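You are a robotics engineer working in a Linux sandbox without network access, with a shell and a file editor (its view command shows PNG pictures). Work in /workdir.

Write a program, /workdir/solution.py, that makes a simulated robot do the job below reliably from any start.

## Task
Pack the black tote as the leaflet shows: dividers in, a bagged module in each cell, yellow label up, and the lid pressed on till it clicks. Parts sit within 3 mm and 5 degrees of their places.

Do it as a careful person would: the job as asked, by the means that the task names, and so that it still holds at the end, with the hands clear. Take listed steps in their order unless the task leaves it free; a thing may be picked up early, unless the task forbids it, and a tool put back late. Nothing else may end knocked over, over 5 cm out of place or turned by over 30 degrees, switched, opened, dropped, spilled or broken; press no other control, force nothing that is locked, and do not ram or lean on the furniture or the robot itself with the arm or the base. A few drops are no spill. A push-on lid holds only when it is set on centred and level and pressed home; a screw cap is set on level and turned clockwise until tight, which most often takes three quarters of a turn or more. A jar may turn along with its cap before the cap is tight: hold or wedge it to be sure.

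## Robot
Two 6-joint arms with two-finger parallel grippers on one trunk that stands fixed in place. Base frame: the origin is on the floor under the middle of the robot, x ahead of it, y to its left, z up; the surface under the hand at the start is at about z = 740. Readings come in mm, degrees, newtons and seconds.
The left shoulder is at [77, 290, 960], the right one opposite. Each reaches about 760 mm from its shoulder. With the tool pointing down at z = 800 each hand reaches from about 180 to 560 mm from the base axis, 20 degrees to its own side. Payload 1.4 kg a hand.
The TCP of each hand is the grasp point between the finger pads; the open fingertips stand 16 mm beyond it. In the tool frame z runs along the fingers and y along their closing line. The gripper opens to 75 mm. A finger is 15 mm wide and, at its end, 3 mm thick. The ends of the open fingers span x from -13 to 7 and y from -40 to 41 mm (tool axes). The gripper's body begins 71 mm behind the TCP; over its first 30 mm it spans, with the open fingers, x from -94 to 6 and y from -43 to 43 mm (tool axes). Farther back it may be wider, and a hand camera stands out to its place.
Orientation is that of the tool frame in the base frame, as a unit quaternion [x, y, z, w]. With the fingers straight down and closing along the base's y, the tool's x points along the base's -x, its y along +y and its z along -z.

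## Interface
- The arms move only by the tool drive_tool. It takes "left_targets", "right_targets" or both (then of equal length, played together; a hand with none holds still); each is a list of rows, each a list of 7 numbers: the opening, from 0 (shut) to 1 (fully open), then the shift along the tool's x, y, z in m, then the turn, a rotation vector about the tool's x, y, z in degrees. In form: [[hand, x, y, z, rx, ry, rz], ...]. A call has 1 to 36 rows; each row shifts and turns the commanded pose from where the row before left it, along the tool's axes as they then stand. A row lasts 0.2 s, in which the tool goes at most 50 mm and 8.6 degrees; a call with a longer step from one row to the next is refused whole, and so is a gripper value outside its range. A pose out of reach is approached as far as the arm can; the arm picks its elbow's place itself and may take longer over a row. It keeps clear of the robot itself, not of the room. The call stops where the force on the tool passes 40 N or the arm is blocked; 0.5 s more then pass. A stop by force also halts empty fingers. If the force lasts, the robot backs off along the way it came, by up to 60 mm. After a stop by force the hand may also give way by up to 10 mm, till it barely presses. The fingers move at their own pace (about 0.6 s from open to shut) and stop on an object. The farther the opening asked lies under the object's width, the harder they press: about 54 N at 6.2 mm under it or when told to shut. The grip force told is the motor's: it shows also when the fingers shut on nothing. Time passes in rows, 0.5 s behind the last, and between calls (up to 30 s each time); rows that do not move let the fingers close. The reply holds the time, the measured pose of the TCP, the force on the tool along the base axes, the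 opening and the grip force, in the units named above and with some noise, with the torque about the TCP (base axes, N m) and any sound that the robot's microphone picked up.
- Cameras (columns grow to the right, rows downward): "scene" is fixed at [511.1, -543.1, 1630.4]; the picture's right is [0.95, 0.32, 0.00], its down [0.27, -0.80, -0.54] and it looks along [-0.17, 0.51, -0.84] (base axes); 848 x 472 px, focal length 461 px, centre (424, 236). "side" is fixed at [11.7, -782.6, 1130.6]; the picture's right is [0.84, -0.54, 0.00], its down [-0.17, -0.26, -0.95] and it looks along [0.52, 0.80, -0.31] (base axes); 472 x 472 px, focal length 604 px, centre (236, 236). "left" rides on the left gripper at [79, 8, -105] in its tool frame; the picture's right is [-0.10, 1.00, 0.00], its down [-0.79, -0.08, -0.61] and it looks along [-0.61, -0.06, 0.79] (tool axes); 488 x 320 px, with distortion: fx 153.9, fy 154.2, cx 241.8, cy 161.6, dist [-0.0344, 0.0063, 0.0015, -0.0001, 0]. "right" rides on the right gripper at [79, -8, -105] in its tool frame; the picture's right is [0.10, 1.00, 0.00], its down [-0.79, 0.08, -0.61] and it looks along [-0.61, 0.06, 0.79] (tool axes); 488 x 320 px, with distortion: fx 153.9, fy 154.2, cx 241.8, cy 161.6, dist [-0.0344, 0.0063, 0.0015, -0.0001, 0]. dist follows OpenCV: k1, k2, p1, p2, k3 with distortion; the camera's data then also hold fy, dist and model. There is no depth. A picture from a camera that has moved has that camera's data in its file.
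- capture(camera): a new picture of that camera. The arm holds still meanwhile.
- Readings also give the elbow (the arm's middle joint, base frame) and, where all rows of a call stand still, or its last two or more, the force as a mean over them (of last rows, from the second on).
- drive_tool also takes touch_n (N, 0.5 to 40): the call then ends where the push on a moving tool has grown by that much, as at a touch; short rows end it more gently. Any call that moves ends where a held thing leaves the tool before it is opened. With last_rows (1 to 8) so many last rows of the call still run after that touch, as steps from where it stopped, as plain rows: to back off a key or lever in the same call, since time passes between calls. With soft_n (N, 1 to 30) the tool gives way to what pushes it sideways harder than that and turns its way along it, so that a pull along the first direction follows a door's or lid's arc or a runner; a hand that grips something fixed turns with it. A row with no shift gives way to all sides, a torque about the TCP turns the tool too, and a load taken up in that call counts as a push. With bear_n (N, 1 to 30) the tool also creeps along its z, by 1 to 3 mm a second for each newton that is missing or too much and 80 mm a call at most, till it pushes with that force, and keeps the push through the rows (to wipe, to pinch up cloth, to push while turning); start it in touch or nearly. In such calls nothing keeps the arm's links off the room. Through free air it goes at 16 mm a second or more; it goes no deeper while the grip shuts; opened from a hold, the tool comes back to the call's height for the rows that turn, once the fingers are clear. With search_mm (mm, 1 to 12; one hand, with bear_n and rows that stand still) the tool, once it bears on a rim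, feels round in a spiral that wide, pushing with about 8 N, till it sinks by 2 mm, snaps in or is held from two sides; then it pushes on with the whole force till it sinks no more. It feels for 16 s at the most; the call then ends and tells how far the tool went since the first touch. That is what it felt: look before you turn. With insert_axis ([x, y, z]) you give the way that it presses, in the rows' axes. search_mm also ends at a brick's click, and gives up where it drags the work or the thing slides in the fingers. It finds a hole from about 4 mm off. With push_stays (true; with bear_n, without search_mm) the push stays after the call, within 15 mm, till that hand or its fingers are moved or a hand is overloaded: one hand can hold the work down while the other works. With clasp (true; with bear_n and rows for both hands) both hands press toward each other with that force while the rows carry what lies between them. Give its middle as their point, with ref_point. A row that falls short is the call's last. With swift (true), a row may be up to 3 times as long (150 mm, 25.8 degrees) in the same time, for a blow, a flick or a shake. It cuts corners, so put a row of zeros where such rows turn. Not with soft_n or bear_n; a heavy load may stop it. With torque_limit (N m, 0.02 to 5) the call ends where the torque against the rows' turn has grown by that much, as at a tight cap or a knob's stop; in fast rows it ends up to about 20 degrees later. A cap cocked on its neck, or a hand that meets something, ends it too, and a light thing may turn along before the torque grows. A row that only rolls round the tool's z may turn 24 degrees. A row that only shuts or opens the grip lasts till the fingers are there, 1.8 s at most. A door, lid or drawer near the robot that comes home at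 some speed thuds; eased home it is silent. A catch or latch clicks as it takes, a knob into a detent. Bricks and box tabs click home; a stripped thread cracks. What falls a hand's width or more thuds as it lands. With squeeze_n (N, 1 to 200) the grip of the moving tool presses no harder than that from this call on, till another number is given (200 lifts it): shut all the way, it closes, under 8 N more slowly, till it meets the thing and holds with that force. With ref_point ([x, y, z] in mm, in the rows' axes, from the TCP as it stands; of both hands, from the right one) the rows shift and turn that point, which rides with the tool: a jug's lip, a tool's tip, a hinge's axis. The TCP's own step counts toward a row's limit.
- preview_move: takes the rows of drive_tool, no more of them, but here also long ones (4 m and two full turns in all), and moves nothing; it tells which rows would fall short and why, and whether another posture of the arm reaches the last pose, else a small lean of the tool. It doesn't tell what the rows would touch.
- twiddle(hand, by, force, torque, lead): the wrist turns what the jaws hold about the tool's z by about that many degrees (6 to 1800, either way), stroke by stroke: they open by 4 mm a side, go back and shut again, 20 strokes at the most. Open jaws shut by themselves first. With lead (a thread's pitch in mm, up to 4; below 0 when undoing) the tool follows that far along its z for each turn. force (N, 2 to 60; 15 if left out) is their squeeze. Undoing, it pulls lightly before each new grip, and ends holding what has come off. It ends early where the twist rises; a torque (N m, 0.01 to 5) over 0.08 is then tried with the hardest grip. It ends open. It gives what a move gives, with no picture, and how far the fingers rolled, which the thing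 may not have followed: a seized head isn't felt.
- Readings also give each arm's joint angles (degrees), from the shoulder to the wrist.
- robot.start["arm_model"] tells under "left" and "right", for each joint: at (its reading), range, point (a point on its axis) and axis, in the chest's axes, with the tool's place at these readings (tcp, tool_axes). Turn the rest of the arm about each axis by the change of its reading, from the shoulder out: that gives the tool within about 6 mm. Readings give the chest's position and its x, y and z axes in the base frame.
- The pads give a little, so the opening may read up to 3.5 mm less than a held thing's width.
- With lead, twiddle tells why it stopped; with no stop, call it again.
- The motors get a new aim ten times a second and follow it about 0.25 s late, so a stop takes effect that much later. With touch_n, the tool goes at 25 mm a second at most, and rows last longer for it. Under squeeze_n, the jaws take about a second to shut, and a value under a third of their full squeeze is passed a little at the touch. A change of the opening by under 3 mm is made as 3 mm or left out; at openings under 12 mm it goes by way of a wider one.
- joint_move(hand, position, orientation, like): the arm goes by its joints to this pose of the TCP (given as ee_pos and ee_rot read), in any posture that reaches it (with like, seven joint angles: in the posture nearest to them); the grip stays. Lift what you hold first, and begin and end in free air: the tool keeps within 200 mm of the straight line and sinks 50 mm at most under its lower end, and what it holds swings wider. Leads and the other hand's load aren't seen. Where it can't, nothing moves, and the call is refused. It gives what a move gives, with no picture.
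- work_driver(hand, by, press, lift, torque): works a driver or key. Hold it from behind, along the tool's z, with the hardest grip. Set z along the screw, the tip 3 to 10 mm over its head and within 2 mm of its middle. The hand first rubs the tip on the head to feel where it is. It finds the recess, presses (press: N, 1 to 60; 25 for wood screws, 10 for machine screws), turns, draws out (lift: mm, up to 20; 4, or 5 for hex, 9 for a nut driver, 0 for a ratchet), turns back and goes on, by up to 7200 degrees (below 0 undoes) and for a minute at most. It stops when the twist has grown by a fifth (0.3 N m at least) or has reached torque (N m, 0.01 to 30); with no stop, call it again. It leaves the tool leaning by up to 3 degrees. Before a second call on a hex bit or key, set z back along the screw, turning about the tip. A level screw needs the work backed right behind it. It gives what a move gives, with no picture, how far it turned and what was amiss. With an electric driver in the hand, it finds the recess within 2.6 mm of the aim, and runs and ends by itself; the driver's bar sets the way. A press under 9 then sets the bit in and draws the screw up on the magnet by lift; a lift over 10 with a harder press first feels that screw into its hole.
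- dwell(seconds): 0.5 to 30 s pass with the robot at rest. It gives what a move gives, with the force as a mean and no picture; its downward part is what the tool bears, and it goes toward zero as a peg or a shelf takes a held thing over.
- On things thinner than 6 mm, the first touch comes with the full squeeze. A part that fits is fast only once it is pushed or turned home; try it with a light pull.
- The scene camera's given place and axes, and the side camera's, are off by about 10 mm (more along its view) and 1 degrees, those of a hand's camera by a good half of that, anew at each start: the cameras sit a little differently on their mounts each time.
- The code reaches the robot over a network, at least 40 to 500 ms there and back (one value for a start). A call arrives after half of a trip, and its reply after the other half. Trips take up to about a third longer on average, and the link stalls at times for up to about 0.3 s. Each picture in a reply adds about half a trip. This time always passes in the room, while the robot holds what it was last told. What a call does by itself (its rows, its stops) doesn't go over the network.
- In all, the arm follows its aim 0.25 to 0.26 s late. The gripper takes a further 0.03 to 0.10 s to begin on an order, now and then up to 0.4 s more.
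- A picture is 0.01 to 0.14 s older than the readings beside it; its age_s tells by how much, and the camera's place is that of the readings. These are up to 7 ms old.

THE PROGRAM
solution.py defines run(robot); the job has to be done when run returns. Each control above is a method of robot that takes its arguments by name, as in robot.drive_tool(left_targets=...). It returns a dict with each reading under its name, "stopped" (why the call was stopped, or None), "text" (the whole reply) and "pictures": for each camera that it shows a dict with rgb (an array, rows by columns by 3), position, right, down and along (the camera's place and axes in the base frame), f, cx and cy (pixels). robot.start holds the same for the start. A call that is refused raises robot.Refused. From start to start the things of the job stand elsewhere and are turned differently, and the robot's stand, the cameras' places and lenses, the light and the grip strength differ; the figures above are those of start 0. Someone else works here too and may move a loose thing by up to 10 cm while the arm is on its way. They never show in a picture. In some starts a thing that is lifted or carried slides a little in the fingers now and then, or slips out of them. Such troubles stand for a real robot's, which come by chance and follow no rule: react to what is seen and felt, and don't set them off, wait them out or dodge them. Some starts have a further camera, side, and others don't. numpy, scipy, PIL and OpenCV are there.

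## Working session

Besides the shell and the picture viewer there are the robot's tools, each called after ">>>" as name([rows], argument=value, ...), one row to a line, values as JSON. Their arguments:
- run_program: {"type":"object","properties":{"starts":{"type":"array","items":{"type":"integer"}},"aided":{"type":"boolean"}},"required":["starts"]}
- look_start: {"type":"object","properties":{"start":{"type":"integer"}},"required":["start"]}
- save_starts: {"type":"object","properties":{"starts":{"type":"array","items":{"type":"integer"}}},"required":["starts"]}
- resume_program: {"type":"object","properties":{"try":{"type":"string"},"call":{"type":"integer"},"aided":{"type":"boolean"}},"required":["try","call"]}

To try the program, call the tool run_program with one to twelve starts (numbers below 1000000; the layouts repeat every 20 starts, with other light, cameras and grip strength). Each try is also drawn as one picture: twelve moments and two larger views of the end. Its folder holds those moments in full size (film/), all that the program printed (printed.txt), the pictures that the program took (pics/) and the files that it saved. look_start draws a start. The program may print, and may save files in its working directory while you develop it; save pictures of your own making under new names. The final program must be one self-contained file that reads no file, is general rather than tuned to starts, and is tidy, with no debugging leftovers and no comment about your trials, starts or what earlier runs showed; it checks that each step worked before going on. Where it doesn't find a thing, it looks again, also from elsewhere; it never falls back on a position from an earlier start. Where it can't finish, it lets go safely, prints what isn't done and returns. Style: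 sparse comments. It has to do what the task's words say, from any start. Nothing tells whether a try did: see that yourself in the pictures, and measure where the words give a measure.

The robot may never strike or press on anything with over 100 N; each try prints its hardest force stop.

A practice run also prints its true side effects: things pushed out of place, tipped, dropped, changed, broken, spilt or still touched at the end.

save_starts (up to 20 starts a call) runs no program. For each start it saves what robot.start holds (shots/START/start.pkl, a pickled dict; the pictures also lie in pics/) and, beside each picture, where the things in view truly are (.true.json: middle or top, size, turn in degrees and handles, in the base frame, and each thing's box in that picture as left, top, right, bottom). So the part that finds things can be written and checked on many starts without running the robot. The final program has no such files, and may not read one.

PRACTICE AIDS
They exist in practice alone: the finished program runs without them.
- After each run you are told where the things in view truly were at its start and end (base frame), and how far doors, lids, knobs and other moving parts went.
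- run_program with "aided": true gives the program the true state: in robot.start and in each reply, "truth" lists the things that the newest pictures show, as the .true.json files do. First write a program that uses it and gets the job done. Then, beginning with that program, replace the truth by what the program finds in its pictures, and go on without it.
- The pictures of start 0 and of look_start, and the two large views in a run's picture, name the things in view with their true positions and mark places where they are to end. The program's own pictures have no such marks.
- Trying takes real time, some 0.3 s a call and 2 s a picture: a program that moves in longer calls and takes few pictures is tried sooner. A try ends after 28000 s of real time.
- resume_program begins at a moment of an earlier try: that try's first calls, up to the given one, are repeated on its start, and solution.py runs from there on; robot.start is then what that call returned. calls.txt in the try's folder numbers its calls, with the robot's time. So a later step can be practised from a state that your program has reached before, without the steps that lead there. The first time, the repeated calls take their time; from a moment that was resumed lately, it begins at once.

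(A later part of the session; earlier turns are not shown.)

>>> run_program(starts=[7], aided=true)

```text
start 7: the program ran to its end; ended at 577 s after 394 calls; force stops 6, the hardest at 42 N; side effects: none; picture: runs/007_start7/film.png
truly, at the start (base frame, mm): short divider middle [350.0, 227.0, 772.0], turned -67.0 degrees; long divider middle [386.0, 242.0, 772.0], turned -67.0 degrees; long divider middle [419.0, 257.0, 772.0], turned -67.0 degrees; long divider middle [452.0, 271.0, 772.0], turned -67.0 degrees; bagged module middle [329.0, -246.0, 774.0], turned -125.0 degrees; bagged module middle [373.0, -278.0, 774.0], turned -125.0 degrees; bagged module middle [417.0, -309.0, 774.0], turned -125.0 degrees; bagged module middle [461.0, -340.0, 774.0], turned -125.0 degrees; bagged module middle [269.0, -331.0, 774.0], turned -125.0 degrees; bagged module middle [313.0, -362.0, 774.0], turned -125.0 degrees; bagged module middle [357.0, -394.0, 774.0], turned -125.0 degrees; bagged module middle [401.0, -425.0, 774.0], turned -125.0 degrees; blue lid middle [253.0, -31.0, 758.0], turned -89.0 degrees; black tote middle [430.0, -20.0, 777.0], turned -90.0 degrees; bag holder middle [365.0, -336.0, 747.0], turned -125.0 degrees; divider holder middle [402.0, 249.0, 751.0], turned -67.0 degrees
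truly, at the end (base frame, mm): short divider middle [431.0, -317.0, 785.0], turned -35.0 degrees; long divider middle [405.0, -300.0, 785.0], turned -125.0 degrees; long divider middle [431.0, -317.0, 785.0], turned -125.0 degrees; long divider middle [456.0, -335.0, 785.0], turned -125.0 degrees; bagged module middle [442.0, -273.0, 788.0], turned -125.0 degrees; bagged module middle [269.0, -473.0, 750.0], turned -110.0 degrees; bagged module middle [360.0, -432.0, 765.0], turned -129.0 degrees; bagged module middle [484.0, -418.0, 753.0], turned -130.0 degrees; bagged module middle [492.0, -307.0, 788.0], turned -122.0 degrees; bagged module middle [547.0, -348.0, 750.0], turned 100.0 degrees; bagged module middle [324.0, -236.0, 761.0], turned -128.0 degrees; bagged module middle [393.0, -454.0, 774.0], turned -129.0 degrees; blue lid middle [253.0, -31.0, 758.0], turned -89.0 degrees; black tote middle [430.0, -317.0, 789.0], turned -125.0 degrees; tote leaflet middle [681.0, 17.0, 873.0], turned -99.0 degrees; bag holder middle [366.0, -358.0, 747.0], turned -128.0 degrees
```

```bash
cd /workdir && cut -c1-210 runs/007_start7/log.txt | head -90
```

```text
p-1 fingers True
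p0 search lid 0.57 [245.0 -40.0] -90.00 (71,71) 1.00
p0 search lid 0.57 [245.0 -40.0] 90.00 (71,71) 1.00
p0 search lid 0.36 [250.0 -40.0] 97.50 (71,71) 1.00
p0 search lid 0.36 [250.0 -40.0] -82.50 (71,71) 1.00
p0 search nest 0.50 [424.4 -21.2] 90.00 (130,145) 0.91
p0 search nest 0.50 [424.4 -21.2] -90.00 (130,145) 0.91
p0 search nest 0.29 [454.4 -51.2] 0.00 (70,126) 0.78
p0 search nest 0.29 [454.4 -51.2] 180.00 (70,126) 0.78
p0 search bag holder 0.44 [371.2 -338.1] -127.50 (235,353) 0.96
p0 search bag holder 0.44 [371.2 -338.1] 52.50 (235,353) 0.96
p0 search bag holder 0.26 [366.2 -338.1] -120.00 (239,351) 0.96
p0 search bag holder 0.26 [366.2 -338.1] 60.00 (239,351) 0.96
p1 fingers True
p2 search divider holder 0.77 [405.6 248.8] -67.50 (120,148) 0.91
p2 search divider holder 0.51 [405.6 248.8] 112.50 (96,175) 0.82
p2 search divider holder 0.31 [410.6 243.8] -60.00 (118,147) 0.91
p2 search divider holder 0.30 [410.6 243.8] -75.00 (120,148) 0.91
p3 plan short divider left pitch,offset,lean,tilt (10,0,0.00,0.00) 0 180
p4 at part (25,33) [352.5 227.8 746.0]
p5 down None [0.1 1.2 -0.9 0.2 0.2 -0.2]
p5 gripped 2.30 51.50 [1.7 -0.3 0.0] [0.5 -1.0 0.3 0.3 0.1 -0.1]
p5 lifted 2.30 [-0.7 0.2 -1.9] None
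p6 over tote (28,28) (95,164) in hand [-0.6 -0.0 -0.4 0.1 0.1 -0.0] off [1.2 0.6 20.1 -0.3 -0.3 -0.1]
p7 over tote (28,28) (94,172) in hand [-0.7 -0.0 -0.4 0.1 0.1 -0.0] off [-1.2 0.4 12.9 0.4 -0.1 -0.3]
p8 entry (26,27) (101,180) off [-0.1 -0.4 -0.0 0.1 -0.2 -0.1]
p8 in None [-1.2 0.3 40.1 -0.1 0.2 -0.1] [-6.4 4.7 -0.5]
p8 in None [-0.1 -0.5 23.2 -0.1 0.1 0.0] [1.0 0.1 0.7]
p8 in None [0.7 -0.5 1.8 -0.2 -0.1 0.0] [-0.3 1.2 2.4]
p9 PLACED (29,29) [0.9 -0.1 1.5 -0.3 -0.2 -0.2]
p9 plan long divider left pitch,offset,lean,tilt (0,-28,0.00,0.00) 0 180
p10 at part (67,84) [386.1 241.9 746.0]
p11 down None [0.0 -0.4 0.2 0.0 0.2 0.0]
p11 gripped 2.30 50.80 [0.3 0.0 1.0] [-0.3 0.4 -1.0 -0.3 -0.1 -0.2]
p11 lifted 2.00 [-1.0 0.2 -1.2] None
p12 over tote (20,22) (90,115) in hand [0.5 -0.0 1.1 0.1 -0.1 -0.0] off [-2.2 3.9 22.3 1.0 0.2 0.2]
p13 over tote (18,21) (89,127) in hand [0.5 -0.0 1.1 0.1 -0.0 -0.0] off [0.3 -0.1 16.0 -0.1 -0.0 0.0]
p14 entry (20,22) (73,131) off [0.0 -0.4 -0.0 0.1 -0.0 0.0]
p14 in None [0.4 0.8 41.0 0.1 0.0 0.1] [3.0 -4.0 0.6]
p14 in None [0.3 -0.0 22.7 0.2 -0.1 -0.1] [2.4 -2.1 0.7]
p14 in None [1.3 -0.8 3.4 -0.1 0.0 -0.4] [-3.2 2.5 2.9]
p15 PLACED (32,33) [0.4 -0.8 -0.2 -0.0 0.2 -0.5]
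p15 plan long divider left pitch,offset,lean,tilt (0,-28,0.00,0.00) 0 180
p16 at part (63,82) [418.5 256.0 746.0]
p17 down None [0.7 -0.4 -0.2 0.0 0.3 -0.0]
p17 gripped 2.30 51.00 [0.0 0.1 0.5] [0.2 -0.4 0.6 -0.1 -0.3 0.1]
p17 lifted 2.30 [2.7 0.5 -0.7] None
p18 over tote (19,21) (81,114) in hand [-0.0 -0.0 -0.5 0.0 -0.3 -0.0] off [-3.2 3.3 22.9 1.1 -0.2 -0.3]
p19 over tote (18,20) (82,125) in hand [-0.1 -0.0 -0.5 0.0 -0.3 -0.0] off [1.4 -0.8 16.9 0.0 -0.3 -0.2]
p20 entry (18,21) (78,130) off [0.7 -0.7 -0.5 0.1 -0.1 -0.3]
p20 in None [0.8 -1.0 41.0 0.0 0.1 -0.0] [-3.9 4.4 0.1]
p20 in None [-1.8 0.5 22.4 -0.2 0.2 -0.0] [-4.3 3.0 0.0]
p20 in None [-0.3 -0.3 4.7 -0.2 0.1 -0.0] [-0.2 0.5 2.4]
p21 PLACED (58,64) [-1.1 -0.7 5.3 -0.5 0.2 -0.2]
p21 plan long divider left pitch,offset,lean,tilt (0,-45,0.00,0.00) 0 180
p22 at part (37,39) [450.6 270.3 745.9]
p23 down None [0.0 0.1 0.5 -0.1 0.3 -0.3]
p23 gripped 2.00 50.70 [1.3 -1.4 0.1] [-0.5 -0.3 -0.4 0.0 -0.2 0.2]
p23 lifted 2.00 [-2.6 0.7 -0.8] None
p24 over tote (13,16) (56,101) in hand [0.8 0.0 0.6 0.0 -0.0 -0.1] off [-0.3 1.3 21.8 3.2 -0.3 -0.6]
p25 over tote (15,17) (61,106) in hand [0.9 -0.0 0.7 0.1 0.1 -0.1] off [1.1 -2.2 16.2 1.0 0.1 -0.3]
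p26 entry (19,19) (44,110) off [-0.2 -0.2 0.0 0.1 -0.2 -0.3]
p26 in None [1.0 0.7 45.5 0.3 -0.2 -0.1] [-1.0 -0.6 1.0]
p26 in None [-0.3 -1.0 18.4 0.1 -0.0 -0.2] [2.2 -0.7 0.2]
p26 in None [0.7 0.2 3.5 -0.1 -0.0 0.1] [-0.4 -0.5 -0.4]
p27 PLACED (45,54) [1.3 -0.1 3.7 -0.3 0.1 -0.3]
p27 plan module right pitch,offset,lean,tilt (20,0,0.00,0.00) 180 0
p28 at part (76,78) [269.8 -332.9 745.0]
p29 down None [0.7 -0.6 -0.0 0.2 0.0 0.1]
p29 gripped 20.70 19.80 [0.9 -0.1 -0.6] [-0.6 0.4 -0.1 -0.2 0.1 0.2]
p29 lifted 20.70 [-1.2 0.3 -1.4] None
p30 over tote (37,60) (48,98) in hand [0.2 0.0 0.7 -0.0 0.2 -0.1] off [0.9 -0.5 21.7 -2.6 1.0 -0.9]
p31 over tote (38,60) (91,106) in hand [0.1 0.0 0.8 0.0 0.3 -0.1] off [0.1 -0.5 26.0 -0.7 -0.3 -0.0]
p32 entry (29,56) (110,119) off [-0.8 -0.0 -0.8 0.0 -0.0 0.3]
p32 in None [1.0 -1.1 25.4 -0.4 -0.4 -0.0] [1.3 1.5 6.3]
p33 PLACED (43,49) [1.2 0.0 0.3 0.1 0.1 0.0]
p33 plan module right pitch,offset,lean,tilt (10,0,0.00,0.00) 180 0
p34 at part (52,53) [315.7 -362.8 745.0]
p35 down None [-1.1 -0.1 0.4 -0.2 0.0 0.0]
p35 gripped 20.30 18.80 [-1.0 -0.5 0.3] [-0.4 0.5 -0.3 0.1 -0.3 -0.3]
p35 lifted 20.30 [-0.2 -0.6 -2.9] None
p36 over tote (39,60) (99,115) in hand [0.5 -0.0 -0.3 0.3 -0.6 0.1] off [-4.1 -1.5 17.8 -3.5 0.3 -0.6]
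p37 over tote (56,72) (101,121) in hand [0.5 -0.1 -0.5 0.3 -0.8 0.2] off [-0.0 -0.3 23.9 -2.2 -0.3 0.5]
p38 entry (33,72) (58,129) off [-14.7 0.9 -4.1 0.1 2.6 -0.2]
p38    TEXT 195 stopped in row 5 (right hand): the force on the tool changed by as much as was asked; the commanded pose now lies on the row's line, as far along as the tool got
p38 in stopped in row 5 (right hand): the force on the tool changed by as much as was asked; the commanded pose now lies on the row's line, as far along as the tool got [-13.5 3.2 31.3 0.7 2.4 -0.8] [-7.2 -14.0
p38    TEXT 200 stops so far: 1, the hardest at 40 N | stopped in row 1 (right hand): the force on the tool passed its limit at 40 N (the readings are from after the stop); the commanded pose is now the measure
p38    TEXT 201 stops so far: 1, the hardest at 40 N
p38    TEXT 202 stops so far: 1, the hardest at 40 N
p39 PLACED (20,69) [0.1 -0.1 0.0 0.0 0.0 -0.0]
```

View /workdir/runs/007_start7/film.png

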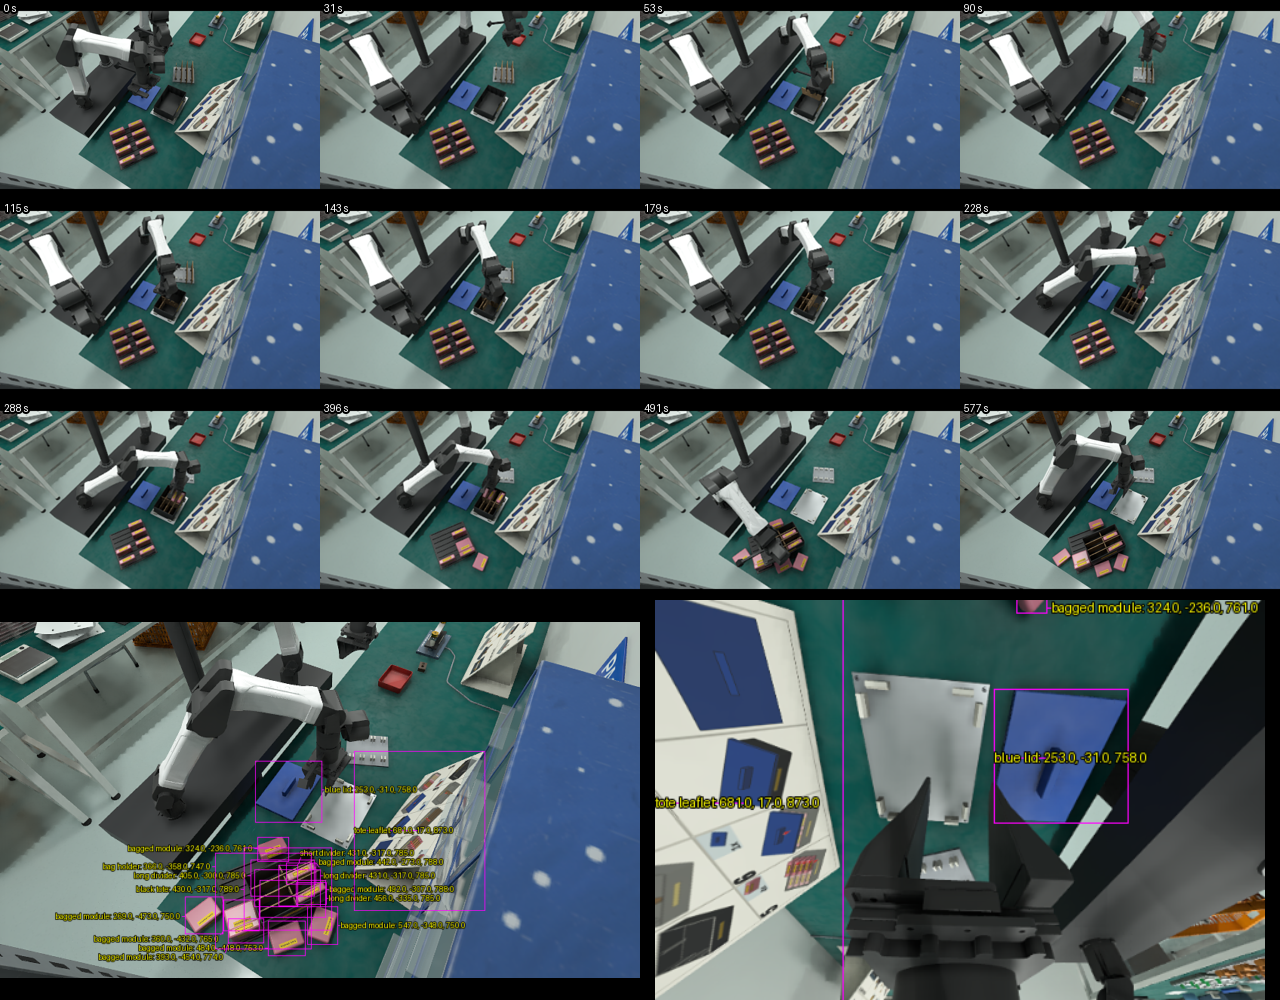

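```bash
cd /workdir && cat build.sh && wc -l src/*.py dev/*.py && cat src/a_head.py src/b_kinematics.py src/c_shapes.py src/c_things.py
```

```text
#!/bin/bash
cd /workdir; cat src/*.py > solution.py
if [ -n "$1" ]; then cat dev/rec.py "$@" >> solution.py; fi
python3 -c "import solution"
   63 src/a_head.py
   41 src/b_kinematics.py
   65 src/c_shapes.py
   40 src/c_things.py
  213 src/d_vision.py
  107 src/e_belief.py
  137 src/f_arm.py
   87 src/g_scene.py
   32 src/h_planning.py
  178 src/i_job.py
   75 dev/ba.py
   43 dev/base.py
   84 dev/fingerfit.py
   34 dev/kin.py
   43 dev/lib.py
   22 dev/m_collect.py
   10 dev/m_try.py
   34 dev/reach.py
   36 dev/rec.py
   12 dev/rect.py
    8 dev/truth.py
   17 dev/view.py
 1381 total
"""Packs the transit tote: short divider, three long dividers, eight bagged modules, lid."""
import itertools

import cv2
import numpy as np
from scipy.spatial import ConvexHull
from scipy.spatial.transform import Rotation

TABLE = 740.0
SIDE = {'left': 1, 'right': -1}


# ---------------------------------------------------------------- poses (4 x 4, mm and degrees)

def pose(p=(0, 0, 0), rot=(0, 0, 0)):
    T = np.eye(4)
    T[:3, :3] = rot if np.ndim(rot) == 2 else Rotation.from_rotvec(rot, degrees=True).as_matrix()
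    T[:3, 3] = p
    return T


def shift(x=0.0, y=0.0, z=0.0):
    return pose((x, y, z))


def turn(x=0.0, y=0.0, z=0.0):
    return pose(rot=(x, y, z))


def inv(T):
    return pose(-T[:3, :3].T @ T[:3, 3], T[:3, :3].T)


def apply(T, points):
    return np.asarray(points, float) @ T[:3, :3].T + T[:3, 3]


def twist(T):
    """Shift and rotation vector of a pose, as six numbers."""
    return np.r_[T[:3, 3], Rotation.from_matrix(T[:3, :3]).as_rotvec(degrees=True)]


def lever(T):
    """Turns a small twist of a frame into that of one fixed at T in it."""
    back, arm = T[:3, :3].T, np.radians(np.cross(np.eye(3), T[:3, 3]).T)
    return np.block([[back, back @ arm], [0 * back, back]])


def yaw_of(T):
    return np.degrees(np.arctan2(T[1, 0], T[0, 0]))


def unit(v):
    return v / np.maximum(np.linalg.norm(v, axis=-1, keepdims=True), 1e-9)


DOWN = turn(y=180)



def camera_pose(picture):
    axes = np.array([picture['right'], picture['down'], picture['along']]).T
    return pose(picture['position'], Rotation.from_matrix(axes).as_matrix())


# ---------------------------------------------------------------- arm geometry

LOW = np.array([-148.0, -88, 28, -88, 2, -118])  # the elbow is kept from going straight
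HIGH = np.array([173.0, 118, 175, 88, 178, 118])
UPPER_ARM, FOREARM, BEND = 264.0, np.hypot(245, 60), np.degrees(np.arctan2(60, 245))


def forward(side, q):
    """The tool's pose at these joint angles, and its twist for one degree of each joint."""
    points = np.array([[60, 0, 960], [80, 0, 960], [80, 0, 1224], [325, 0, 1284], [325, 0, 1210], [325, 0, 1210.0]])
    points[:, 1] = 300 * side
    axes = np.array([[0, 0, -side], [0, 1, 0], [0, 1, 0], [0, 1, 0], [side, 0, 0], [0, 0, side]], float)
    chain = np.eye(4)
    for j, angle in enumerate(q - np.array([0, 0, 90, 90, 90, 0])):
        step = shift(*points[j]) @ turn(*axes[j] * angle) @ shift(*-points[j])
        points[j], axes[j] = apply(chain, points[j]), chain[:3, :3] @ axes[j]
        chain = chain @ step
    T = chain @ shift(281, 300 * side, 1043.7) @ DOWN
    moves = np.radians(np.cross(axes, T[:3, 3] - points))
    return T, np.hstack([moves @ T[:3, :3], axes @ T[:3, :3]]).T


def inverse(side, T):
    """Joint angles for one or many poses. Beyond the arm's length the elbow's angle goes on falling."""
    x, y, z = T[..., :3, 0], T[..., :3, 1], T[..., :3, 2]
    wrist = T[..., :3, 3] - 44 * x - 166.3 * z - [60, 300 * side, 960]
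    heading = np.arctan2(wrist[..., 1], wrist[..., 0])
    out = np.stack([np.cos(heading), np.sin(heading), 0 * heading], -1)
    tilt = np.arctan2((z * out).sum(-1), -z[..., 2])
    u = (wrist * out).sum(-1) - 20 - 74 * np.sin(tilt)
    w = wrist[..., 2] + 74 * np.cos(tilt)
    cosine = (u * u + w * w - UPPER_ARM ** 2 - FOREARM ** 2) / (2 * UPPER_ARM * FOREARM)
    elbow = np.arccos(np.clip(cosine, -1, 1))
    shoulder = np.arctan2(u, w) - np.arctan2(FOREARM * np.sin(elbow), UPPER_ARM + FOREARM * np.cos(elbow))
    axis = out * np.cos(tilt)[..., None] + np.sin(tilt)[..., None] * [0, 0, 1]
    q = np.degrees(np.stack([-side * heading, shoulder, elbow - np.maximum(cosine - 1, 0), np.pi - tilt - shoulder - elbow,
                             side * np.arcsin(np.cross(out, z)[..., 2]),
                             side * np.arctan2(-(y * axis).sum(-1), -(x * axis).sum(-1))], -1))
    return q + [0, 0, BEND, -BEND, 90, 0]

# ---------------------------------------------------------------- shapes

class Solid:
    """A convex body of one colour. Its outline is fitted to pictures unless it is only in the way."""

    def __init__(self, points, colour, outline=True, opaque=True):
        hull = ConvexHull(points)
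        self.colour, self.outline, self.opaque = colour, outline, opaque
        self.points = hull.points[hull.vertices]
        self.middle = self.points.mean(0)
        self.radius = np.linalg.norm(self.points - self.middle, axis=1).max()
        self.planes, face = np.unique(hull.equations.round(5) + 0.0, axis=0, return_inverse=True)
        face = face.ravel()
        edges = [(*np.delete(corners, k), face[i], face[j])
                 for i, corners in enumerate(hull.simplices)
                 for k, j in enumerate(hull.neighbors[i]) if face[i] < face[j]]
        edges = np.array(edges)
        self.ends, self.faces = hull.points[edges[:, :2]], edges[:, 2:]

    def silhouette(self, eye):
        front = self.planes[:, :3] @ eye + self.planes[:, 3] > 0
        return self.ends[front[self.faces[:, 0]] != front[self.faces[:, 1]]]

    def cone(self, eye):
        """A ray can meet it only if it gets this far toward its middle."""
        clear = np.sum((self.middle - eye) ** 2) - self.radius ** 2
        return np.sqrt(clear) if clear > 0 else -np.inf

    def depth(self, eye, rays):
        """How far along each ray it is entered; infinite where it is missed."""
        gap = self.planes[:, :3] @ eye + self.planes[:, 3]
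        rate = rays @ self.planes[:, :3].T
        t = -gap / np.where(np.abs(rate) < 1e-9, 1e-9, rate)
        near = np.where(rate < 0, t, -np.inf).max(1)
        far = np.where(rate >= 0, t, np.inf).min(1)
        return np.where((near < far) & (far > 0), np.maximum(near, 0), np.inf)

    def distance(self, points):
        return (points @ self.planes[:, :3].T + self.planes[:, 3]).max(-1)


def corners(xs, ys, zs):
    xs, ys, zs = [(-v, v) if np.isscalar(v) else v for v in (xs, ys, zs)]
    return np.array(list(itertools.product(xs, ys, zs)), float)


def box(xs, ys, zs, colour, **options):
    return Solid(corners(xs, ys, zs), colour, **options)


class Thing:
    """Solids at a place: in the room, or in the tool's frame while a carrier holds them."""

    def __init__(self, name='', solids=(), place=np.eye(4), carrier=None):
        self.name, self.solids, self.place, self.carrier = name, solids, place, carrier
        self.holder, self.seat = self, np.eye(4)  # what it stands in, and where in that
        self.leeway = np.array([1.0, 1.0, 0.0, 0.0, 0.0, 0.6])

    @property
    def T(self):
        return self.place if self.carrier is None else self.carrier.tool @ self.place

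    def nudge(self, step):
        self.place = self.place @ pose(step[:3], step[3:])


def moved(solids, T):
    return [Solid(apply(T, s.points), s.colour, s.outline, s.opaque) for s in solids]


def card(length):
    points = np.vstack([corners(length / 2, 1.5, (22, 52)), corners(length / 2 - 3.5, 1.5, (0,))])
    return [Solid(points, 'card')]


def bagged_module(radius=4.3):
    cut = 0.29 * radius
    insets = [*itertools.permutations((0, radius, radius)), *itertools.permutations((cut, cut, radius))]
    points = np.vstack([corners(39 - a, 10.5 - b, (c, 58 - c)) for a, b, c in set(insets)])
    return [Solid(points, 'bag'), box(21.2, 4.3, (57.99, 58.05), 'yellow')]


def finger_pair(gap):
    # z, thickness, back edge's x, inner face's y
    sections = [(16, 2.6, -3.2, 0), (4.6, 5.3, -13, -0.2), (-8.8, 7.4, -25.4, 0.5), (-42.8, 21.3, -57.5, 3), (-64, 27, -75, 3)]
    solids = []
    for side in (1, -1):
        rings = [corners((back, 6.7), side * (gap / 2 + np.array([inner, thick])), (z,)) for z, thick, back, inner in sections]
        solids += [Solid(np.vstack(pair), 'finger', outline=k < 3) for k, pair in enumerate(zip(rings, rings[1:]))]
    return solids


# Origins lie in the middle of the underside, with x along the length.
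RIM, CARD_TOP = TABLE + 71, TABLE + 58
TOTE = ([box(92.1, 62.6, (3, 71), 'black', opaque=False)]
        + [box((89.5 * s, 92 * s), 62.5, (3, 71), 'black', outline=False) for s in (1, -1)]
        + [box(92, (60.3 * s, 62.5 * s), (3, 71), 'black', outline=False) for s in (1, -1)]
        + [box(92, 62.5, (3, 5.5), 'black', outline=False)])
NEST = [box(107.6, 78.3, (0, 3), 'grey')]
LID = [box(96, 67, (0, 12.3), 'blue'), box(30, 5, (12.3, 37), 'blue', outline=False)]
CARD_HOLDER = [box(68.5, 72.5, (0, 6), 'grey')] + [box((36 * s, 50 * s), 62, (6, 22), 'grey', outline=False) for s in (1, -1)]
BAG_HOLDER = [box(101, 101, (0, 5), 'black')] + [box(95, (y - 14, y + 14), (5, 15), 'black', outline=False) for y in (-81, -27, 27, 81)]
SHORT_CARD, LONG_CARD, MODULE = card(119), card(177), bagged_module()
PALM = [box((-94, 9), 60, (-170, -60), 'finger')]
```

```bash
cd /workdir && cat src/d_vision.py src/e_belief.py
```

```text
# ---------------------------------------------------------------- pictures

def ramp(x, low, high):
    return np.clip((x - low) / (high - low), 0, 1)


def colour_maps(rgb):
    """How much each pixel looks like each material, from 0 to 1. The gripper's housing gives the neutral grey."""
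    neutral = rgb[-35:, 225:262].mean((0, 1)) + 4
    smooth = (cv2.GaussianBlur(rgb, (0, 0), 0.6) + 4) * neutral[1] / neutral
    r, g, b = np.moveaxis(smooth, 2, 0)
    red, blue = np.log(r / g), np.log(b / g)
    mat = ramp(-red, 0.25, 0.55) * ramp(-blue, -0.25, -0.12)
    light = smooth.mean(2) / (np.median(g[mat > 0.9]) if (mat > 0.9).sum() > 500 else 90.0)
    yellow = ramp(-blue, 0.55, 0.8) * ramp(red, -0.2, -0.05) * ramp(-red, -0.5, -0.35) * ramp(light, 0.5, 0.8)
    pink = ramp(red, 0.12, 0.3) * ramp(red + blue, 0.0, 0.2) * ramp(-red, -1.1, -0.85)
    card = ramp(red - blue, 0.08, 0.28) * ramp(-blue, 0.03, 0.14) * ramp(-red - blue, -0.15, -0.03) * (1 - yellow)
    plain = ramp(-np.abs(red), -0.34, -0.1) * ramp(-np.abs(blue), -0.32, -0.14) * (1 - card)
    by_label = cv2.dilate(yellow, np.ones((7, 7)))
    return {
        'black': plain * ramp(-light, -1.25, -0.95),
        'grey': plain * ramp(light, 0.85, 1.15),
        'finger': ramp(-np.abs(red + 0.06), -0.45, -0.2) * ramp(-np.abs(blue), -0.3, -0.12) * ramp(-light, -1.7, -0.8) * (1 - card),
        'blue': ramp(blue, 0.17, 0.4) * ramp(-red, 0.0, 0.15),
        'card': card * (1 - by_label),
        'bag': np.minimum(1, pink + yellow + card * by_label),
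        'yellow': yellow,
    }


class View:
    """The newest picture of a hand's camera; it holds till that arm moves."""

    def __init__(self, picture, camera):
        self.camera = camera
        self.focal = np.array([picture['f'], picture.get('fy', picture['f'])], float)
        self.centre = np.array([picture['cx'], picture['cy']], float)
        self.dist = np.array(picture.get('dist', np.zeros(5)), float)
        self.rgb = picture['rgb'].astype(np.float32)
        self.size = np.array(self.rgb.shape[1::-1])
        self.maps = colour_maps(self.rgb)
        self.hidden = {}

    @property
    def T(self):
        return self.camera.T

    def pixels(self, local):
        xy = local[..., :2] / np.maximum(local[..., 2:], 1e-3)
        x, y = xy[..., 0], xy[..., 1]
        k1, k2, p1, p2, k3 = self.dist
        r2 = np.minimum(x * x + y * y, 6.0)
        radial = 1 + r2 * (k1 + r2 * (k2 + r2 * k3))
        bent = np.stack([x * radial + 2 * p1 * np.clip(x * y, -3, 3) + p2 * r2 * (1 + 2 * x * x / (x * x + y * y + 1e-9)),
                         y * radial + 2 * p2 * np.clip(x * y, -3, 3) + p1 * r2 * (1 + 2 * y * y / (x * x + y * y + 1e-9))], -1)
        return bent * self.focal + self.centre - 0.5

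    def project(self, points):
        return self.pixels(apply(inv(self.T), points))

    def rays(self, uv):
        local = np.ones(uv.shape[:-1] + (3,))
        local[..., :2] = (uv - self.centre) / self.focal
        for _ in range(4):
            local[..., :2] += (uv - self.pixels(local)) / self.focal
        return unit(local) @ self.T[:3, :3].T

    def on_plane(self, uv, z):
        rays, eye = self.rays(np.asarray(uv, float)), self.T[:3, 3]
        return eye + rays * ((z - eye[2]) / np.minimum(rays[..., 2:], -1e-3))

    def sample(self, image, uv, outside=0.0):
        flat = uv.reshape(-1, 2).astype(np.float32)
        rows = -(-len(flat) // 1000) + 1
        grid = np.resize(flat if len(flat) else np.zeros((1, 2), np.float32), (rows, 1000, 2))
        values = cv2.remap(image, grid, None, cv2.INTER_LINEAR, borderValue=(outside,) * 3)
        return values.reshape(rows * 1000, -1)[:len(flat)].reshape(uv.shape[:-1] + image.shape[2:])

    def covered(self, uv, thing=None):
        return self.sample(self.hidden[thing is not None and thing.carrier is self.camera.carrier], uv, 1.0) > 0.05

    def hide(self, solids, T, margin, in_hand=False):
        """Leaves out what these solids cover: for things in the room and, if asked, for those in the hand."""
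        mask = np.zeros(self.rgb.shape[:2], np.uint8)
        for solid in solids:
            local = apply(inv(self.T) @ T, solid.ends)
            local = np.linspace(local[:, 0], local[:, 1], 6).reshape(-1, 3)
            uv = self.pixels(local[local[:, 2] > 5]).clip(-3000, 3000)
            if len(uv) > 2:
                cv2.fillConvexPoly(mask, cv2.convexHull(uv.round().astype(np.int32)), 1)
        disc = cv2.getStructuringElement(cv2.MORPH_ELLIPSE, (2 * margin + 1,) * 2)
        for key in {False, in_hand}:
            self.hidden[key] = np.maximum(self.hidden[key], cv2.dilate(mask, disc))

    def cast(self, uv, things):
        """The colour and the distance of what the model shows at these pixels."""
        rays, colours = self.rays(uv), np.full(len(uv), '', object)
        nearest = np.full(len(uv), np.inf)
        for thing in things:
            back = inv(thing.T)
            eye, local = apply(back, self.T[:3, 3]), rays @ back[:3, :3].T
            for solid in thing.solids:
                near = np.flatnonzero(local @ (solid.middle - eye) > solid.cone(eye))
                if solid.opaque and len(near):
                    depth = solid.depth(eye, local[near])
                    colours[near[depth < nearest[near]]] = solid.colour
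                    nearest[near] = np.minimum(nearest[near], depth)
        return colours, nearest


def outline(view, thing, things, spacing=3.0):
    """Points on the thing's visible outline, with outward normals in the picture."""
    eye, to_camera = apply(inv(thing.T), view.T[:3, 3]), inv(view.T) @ thing.T
    points, normals, colours = [np.zeros((0, 3))], [np.zeros((0, 2))], []
    for solid in thing.solids:
        if not solid.outline:
            continue
        for a, b in solid.silhouette(eye):
            line = np.linspace(a, b, 24)
            local = apply(to_camera, line)
            uv = view.pixels(local)
            seen = (local[:, 2] > 10) & (np.abs(uv - view.size / 2) < view.size / 2 + 30).all(1)
            run = np.r_[0, np.cumsum(np.linalg.norm(np.diff(uv, axis=0), axis=1) * (seen[1:] & seen[:-1]))]
            if run[-1] < spacing:
                continue
            count = int(run[-1] / spacing)
            share = np.interp((np.arange(count) + 0.5) * run[-1] / count, run, np.linspace(0, 1, 24))
            p = a + share[:, None] * (b - a)
            uv = view.pixels(apply(to_camera, p))
            along = unit(view.pixels(apply(to_camera, p + unit(b - a) * 0.1)) - uv)
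            normal = along[:, ::-1] * [1, -1]
            inward = view.pixels(apply(to_camera, p + unit(solid.middle - p) * 0.1)) - uv
            points.append(p)
            normals.append(normal * -np.sign((normal * inward).sum(1, keepdims=True)))
            colours += [solid.colour] * count
    points, normals, colours = np.vstack(points), np.vstack(normals), np.array(colours, object)
    local = apply(to_camera, points)
    uv = view.pixels(local)
    keep = ~view.covered(uv + 3 * normals, thing) & ~view.covered(uv - 2 * normals, thing)
    points, normals, colours, uv = points[keep], normals[keep], colours[keep], uv[keep]
    distance = np.linalg.norm(local[keep], axis=1)
    _, inner = view.cast(uv - 0.3 * normals, things)
    beside, outer = view.cast(uv + 1.5 * normals, things)
    beyond, _ = view.cast(uv + 3.5 * normals, things)
    keep = (inner > distance - 6) & (outer > distance - 4) & (beside != colours) & (beyond != colours)
    return points[keep], normals[keep], colours[keep]


def find_edges(view, thing, uv, normals, colours, reach):
    """Where along each normal the colour ends (pixels), and how clearly."""
    steps = np.arange(-reach - 3, reach + 3.1, 0.5)
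    along = normals[:, ::-1] * [1, -1]
    grid = (uv[:, None, None] + steps[None, :, None, None] * normals[:, None, None]
            + np.array([-1.0, 0.0, 1.0])[None, None, :, None] * along[:, None, None])
    member = np.zeros(grid.shape[:2])
    for colour in set(colours):
        member[colours == colour] = view.sample(view.maps[colour], grid[colours == colour]).mean(2)
    n = len(steps) - 12
    inner = sum(member[:, k:k + n] for k in (2, 3, 4)) / 3
    outer = sum(member[:, k:k + n] for k in (8, 9, 10)) / 3
    blocked = view.covered(grid[:, :, 1], thing)
    score = (inner - outer) * ~(blocked[:, 2:2 + n] | blocked[:, 10:10 + n])
    best = np.argmax(score * (1 - 0.4 * (steps[6:-6] / reach) ** 2), 1)
    rows = np.arange(len(uv))
    window = view.sample(view.rgb, grid).mean(2)[rows[:, None], best[:, None] + np.arange(13)]
    contrast = window[:, 10:12].mean(1) - window[:, 1:3].mean(1)
    axis = contrast + 3 * contrast.mean(1, keepdims=True)
    rise = np.maximum(np.diff((window * axis[:, None]).sum(2), axis=1), 0)
    rise = np.maximum(rise - 0.35 * rise.max(1, keepdims=True), 0) + 1e-9
    fine = rise @ (np.arange(12) - 5.5) / rise.sum(1) / 2
    return steps[6 + best] + fine, ramp(score[rows, best], 0.2, 0.5)


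def best_shift(view, thing, things, shifts, spread):
    """The shift, along the room's axes, that best lays the thing's outline on the ends of its colours."""
    points, normals, colours = outline(view, thing, things, 4.0)
    if len(points) < 8:
        return 0.0, shifts[0]
    points = apply(thing.T, points)
    normals = normals * np.maximum(1.5, spread * view.focal[0] / np.linalg.norm(points - view.T[:3, 3], axis=1))[:, None]
    uv, score = view.project(points + shifts[:, None]), np.zeros(len(shifts))
    for colour in set(colours):
        own = colours == colour
        for across, sign in ((-1, 1), (-0.5, 1), (0.5, -1), (1, -1)):
            score += sign * view.sample(view.maps[colour], uv[:, own] + across * normals[own]).sum(1)
    return score.max() / (2 * len(points) + 10), shifts[score.argmax()]


def patches(view, colour, z, radius, known, count):
    """Places at height z with a patch of this colour and size that no known thing accounts for."""
    cell = radius / 8
    grid = np.stack(np.meshgrid(np.arange(120, 760, cell), np.arange(-640, 640, cell), [z], indexing='ij'), -1)[:, :, 0]
    uv = view.project(grid)
    value = view.sample(view.maps[colour], uv) * ~view.covered(uv)
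    lit = value > 0.2
    value[lit] *= view.cast(uv[lit], known)[0] == ''
    score = cv2.GaussianBlur(value, (0, 0), 5) - cv2.GaussianBlur(value, (0, 0), 12)
    peaks = np.argwhere((score == cv2.dilate(score, np.ones((11, 11)))) & (score > 0.05))
    return [grid[i, j] for i, j in sorted(peaks, key=lambda peak: -score[tuple(peak)])[:count]]


def overlap(view, thing, things, colour):
    """The share of the thing's visible area of this colour that the picture bears out, and that area (pixels)."""
    uv = view.project(apply(thing.T, np.vstack([solid.points for solid in thing.solids])))
    low, high = np.clip(uv.min(0), 0, view.size), np.clip(uv.max(0), 0, view.size)
    step = max(1.0, np.sqrt(np.prod(high - low) / 4000))
    uv = np.mgrid[low[0]:high[0]:step, low[1]:high[1]:step].reshape(2, -1).T
    uv = uv[~view.covered(uv, thing)]
    colours, depth = view.cast(uv, [thing])
    uv, depth = uv[colours == colour], depth[colours == colour]
    uv = uv[view.cast(uv, things)[1] > depth - 0.01]
    return view.sample(view.maps[colour], uv).sum() / max(len(uv), 1), len(uv) * step ** 2


# ---------------------------------------------------------------- estimation

class Belief:
    """One covariance over all that is estimated: six numbers for each member, along its own axes."""

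    def __init__(self):
        self.members, self.cov = [], np.zeros((0, 0))

    def columns(self, *members):
        return np.concatenate([6 * self.members.index(member) + np.arange(6) for member in members])

    def add(self, member, sigma):
        if member not in self.members:
            self.members.append(member)
            self.cov = np.pad(self.cov, (0, 6))
        self.fade(member, 0.0, sigma)

    def drop(self, member):
        own = self.columns(member)
        self.cov = np.delete(np.delete(self.cov, own, 0), own, 1)
        self.members.remove(member)

    def fade(self, member, kept, sigma):
        own = self.columns(member)
        self.cov[own] *= kept
        self.cov[:, own] *= kept
        self.cov[own, own] += np.square(sigma)

    def tie(self, thing, base):
        """Lets a thing share the doubt about what it stands in."""
        mix = np.eye(len(self.cov))
        mix[np.ix_(self.columns(thing), self.columns(base))] = lever(inv(base.place) @ thing.place)
        self.cov = mix @ self.cov @ mix.T

    def save(self):
        return list(self.members), [member.place for member in self.members], self.cov.copy()

    def restore(self, saved):
        self.members, self.cov = list(saved[0]), saved[2].copy()
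        for member, place in zip(*saved[:2]):
            member.place = place

    def spread(self, thing):
        """The thing's twist along its own axes for each estimated number."""
        rates = np.zeros((6, len(self.cov)))
        rates[:, self.columns(thing)] = np.eye(6)
        if thing.carrier:
            carried = lever(thing.place)
            rates[:, self.columns(thing.carrier.sag)] = carried
            rates[:, self.columns(thing.carrier.offsets)] = carried @ thing.carrier.jacobian
        return rates

    def misses(self, view, thing, points, normals, target):
        """Pixels from an outline to the edges, and their rates for each estimated number."""
        to_camera = inv(view.T) @ thing.T
        local = apply(to_camera, points)
        uv = view.pixels(local)
        slope = np.stack([((view.pixels(local + 0.01 * e) - uv) * normals).sum(1) for e in np.eye(3)], 1) * 100
        own = slope @ to_camera[:3, :3]
        rates = np.hstack([-slope, -np.radians(np.cross(local, slope)), own, np.radians(np.cross(points, own))])
        return ((target - uv) * normals).sum(1), rates @ np.vstack([self.spread(view.camera), self.spread(thing)])

    def fit(self, view, fitted, things):
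        """Corrects all members till the fitted things' outlines lie on the picture's edges.

        Gives for each fitted thing how many points of its outline were met, and how many are in view.
        """
        saved, one = self.save(), np.eye(len(self.cov))
        step, reaches, found = np.zeros(len(one)), {}, dict.fromkeys(fitted, (0, 0))
        normal = 0 * one
        while not reaches or max(reaches.values()) > 2:
            marks = {}
            for thing in fitted:
                points, normals, colours = outline(view, thing, things)
                if len(points) < 4:
                    reaches[thing], found[thing] = 2, (0, 0)
                    continue
                uv = view.project(apply(thing.T, points))
                if thing in reaches:
                    reaches[thing] = max(2, int(0.65 * reaches[thing]))
                else:
                    rates = self.misses(view, thing, points, normals, uv)[1]
                    reaches[thing] = int(np.clip(3 + 2.5 * np.sqrt((rates @ self.cov * rates).sum(1).mean()), 3, 22))
                offset, weight = find_edges(view, thing, uv, normals, colours, reaches[thing])
                marks[thing] = points, normals, uv + offset[:, None] * normals, weight
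            for tightness in (0.5, 0.25, 0.15):
                normal, pull = 0 * one, np.zeros(len(one))
                for thing, (points, normals, target, weight) in marks.items():
                    miss, rates = self.misses(view, thing, points, normals, target)
                    scale = max(0.5, tightness * reaches[thing])
                    trust = weight / (1 + (miss / scale) ** 2) ** 2 / (2 * scale) ** 2 / (1 + weight.sum() / 80)
                    normal += rates.T @ (rates * trust[:, None])
                    pull += rates.T @ (trust * miss)
                    found[thing] = int(((weight > 0.3) & (np.abs(miss) < 1.2)).sum()), len(miss)
                step = self.cov @ np.linalg.solve(one + normal @ self.cov, pull + normal @ step)
                self.restore(saved)
                for member, own in zip(self.members, step.reshape(-1, 6)):
                    member.nudge(own)
        self.cov = np.linalg.solve(one + self.cov @ normal, self.cov)
        self.cov = (self.cov + self.cov.T) / 2
        return found


def share(found):
    return found[0] / max(found[1], 12)
```

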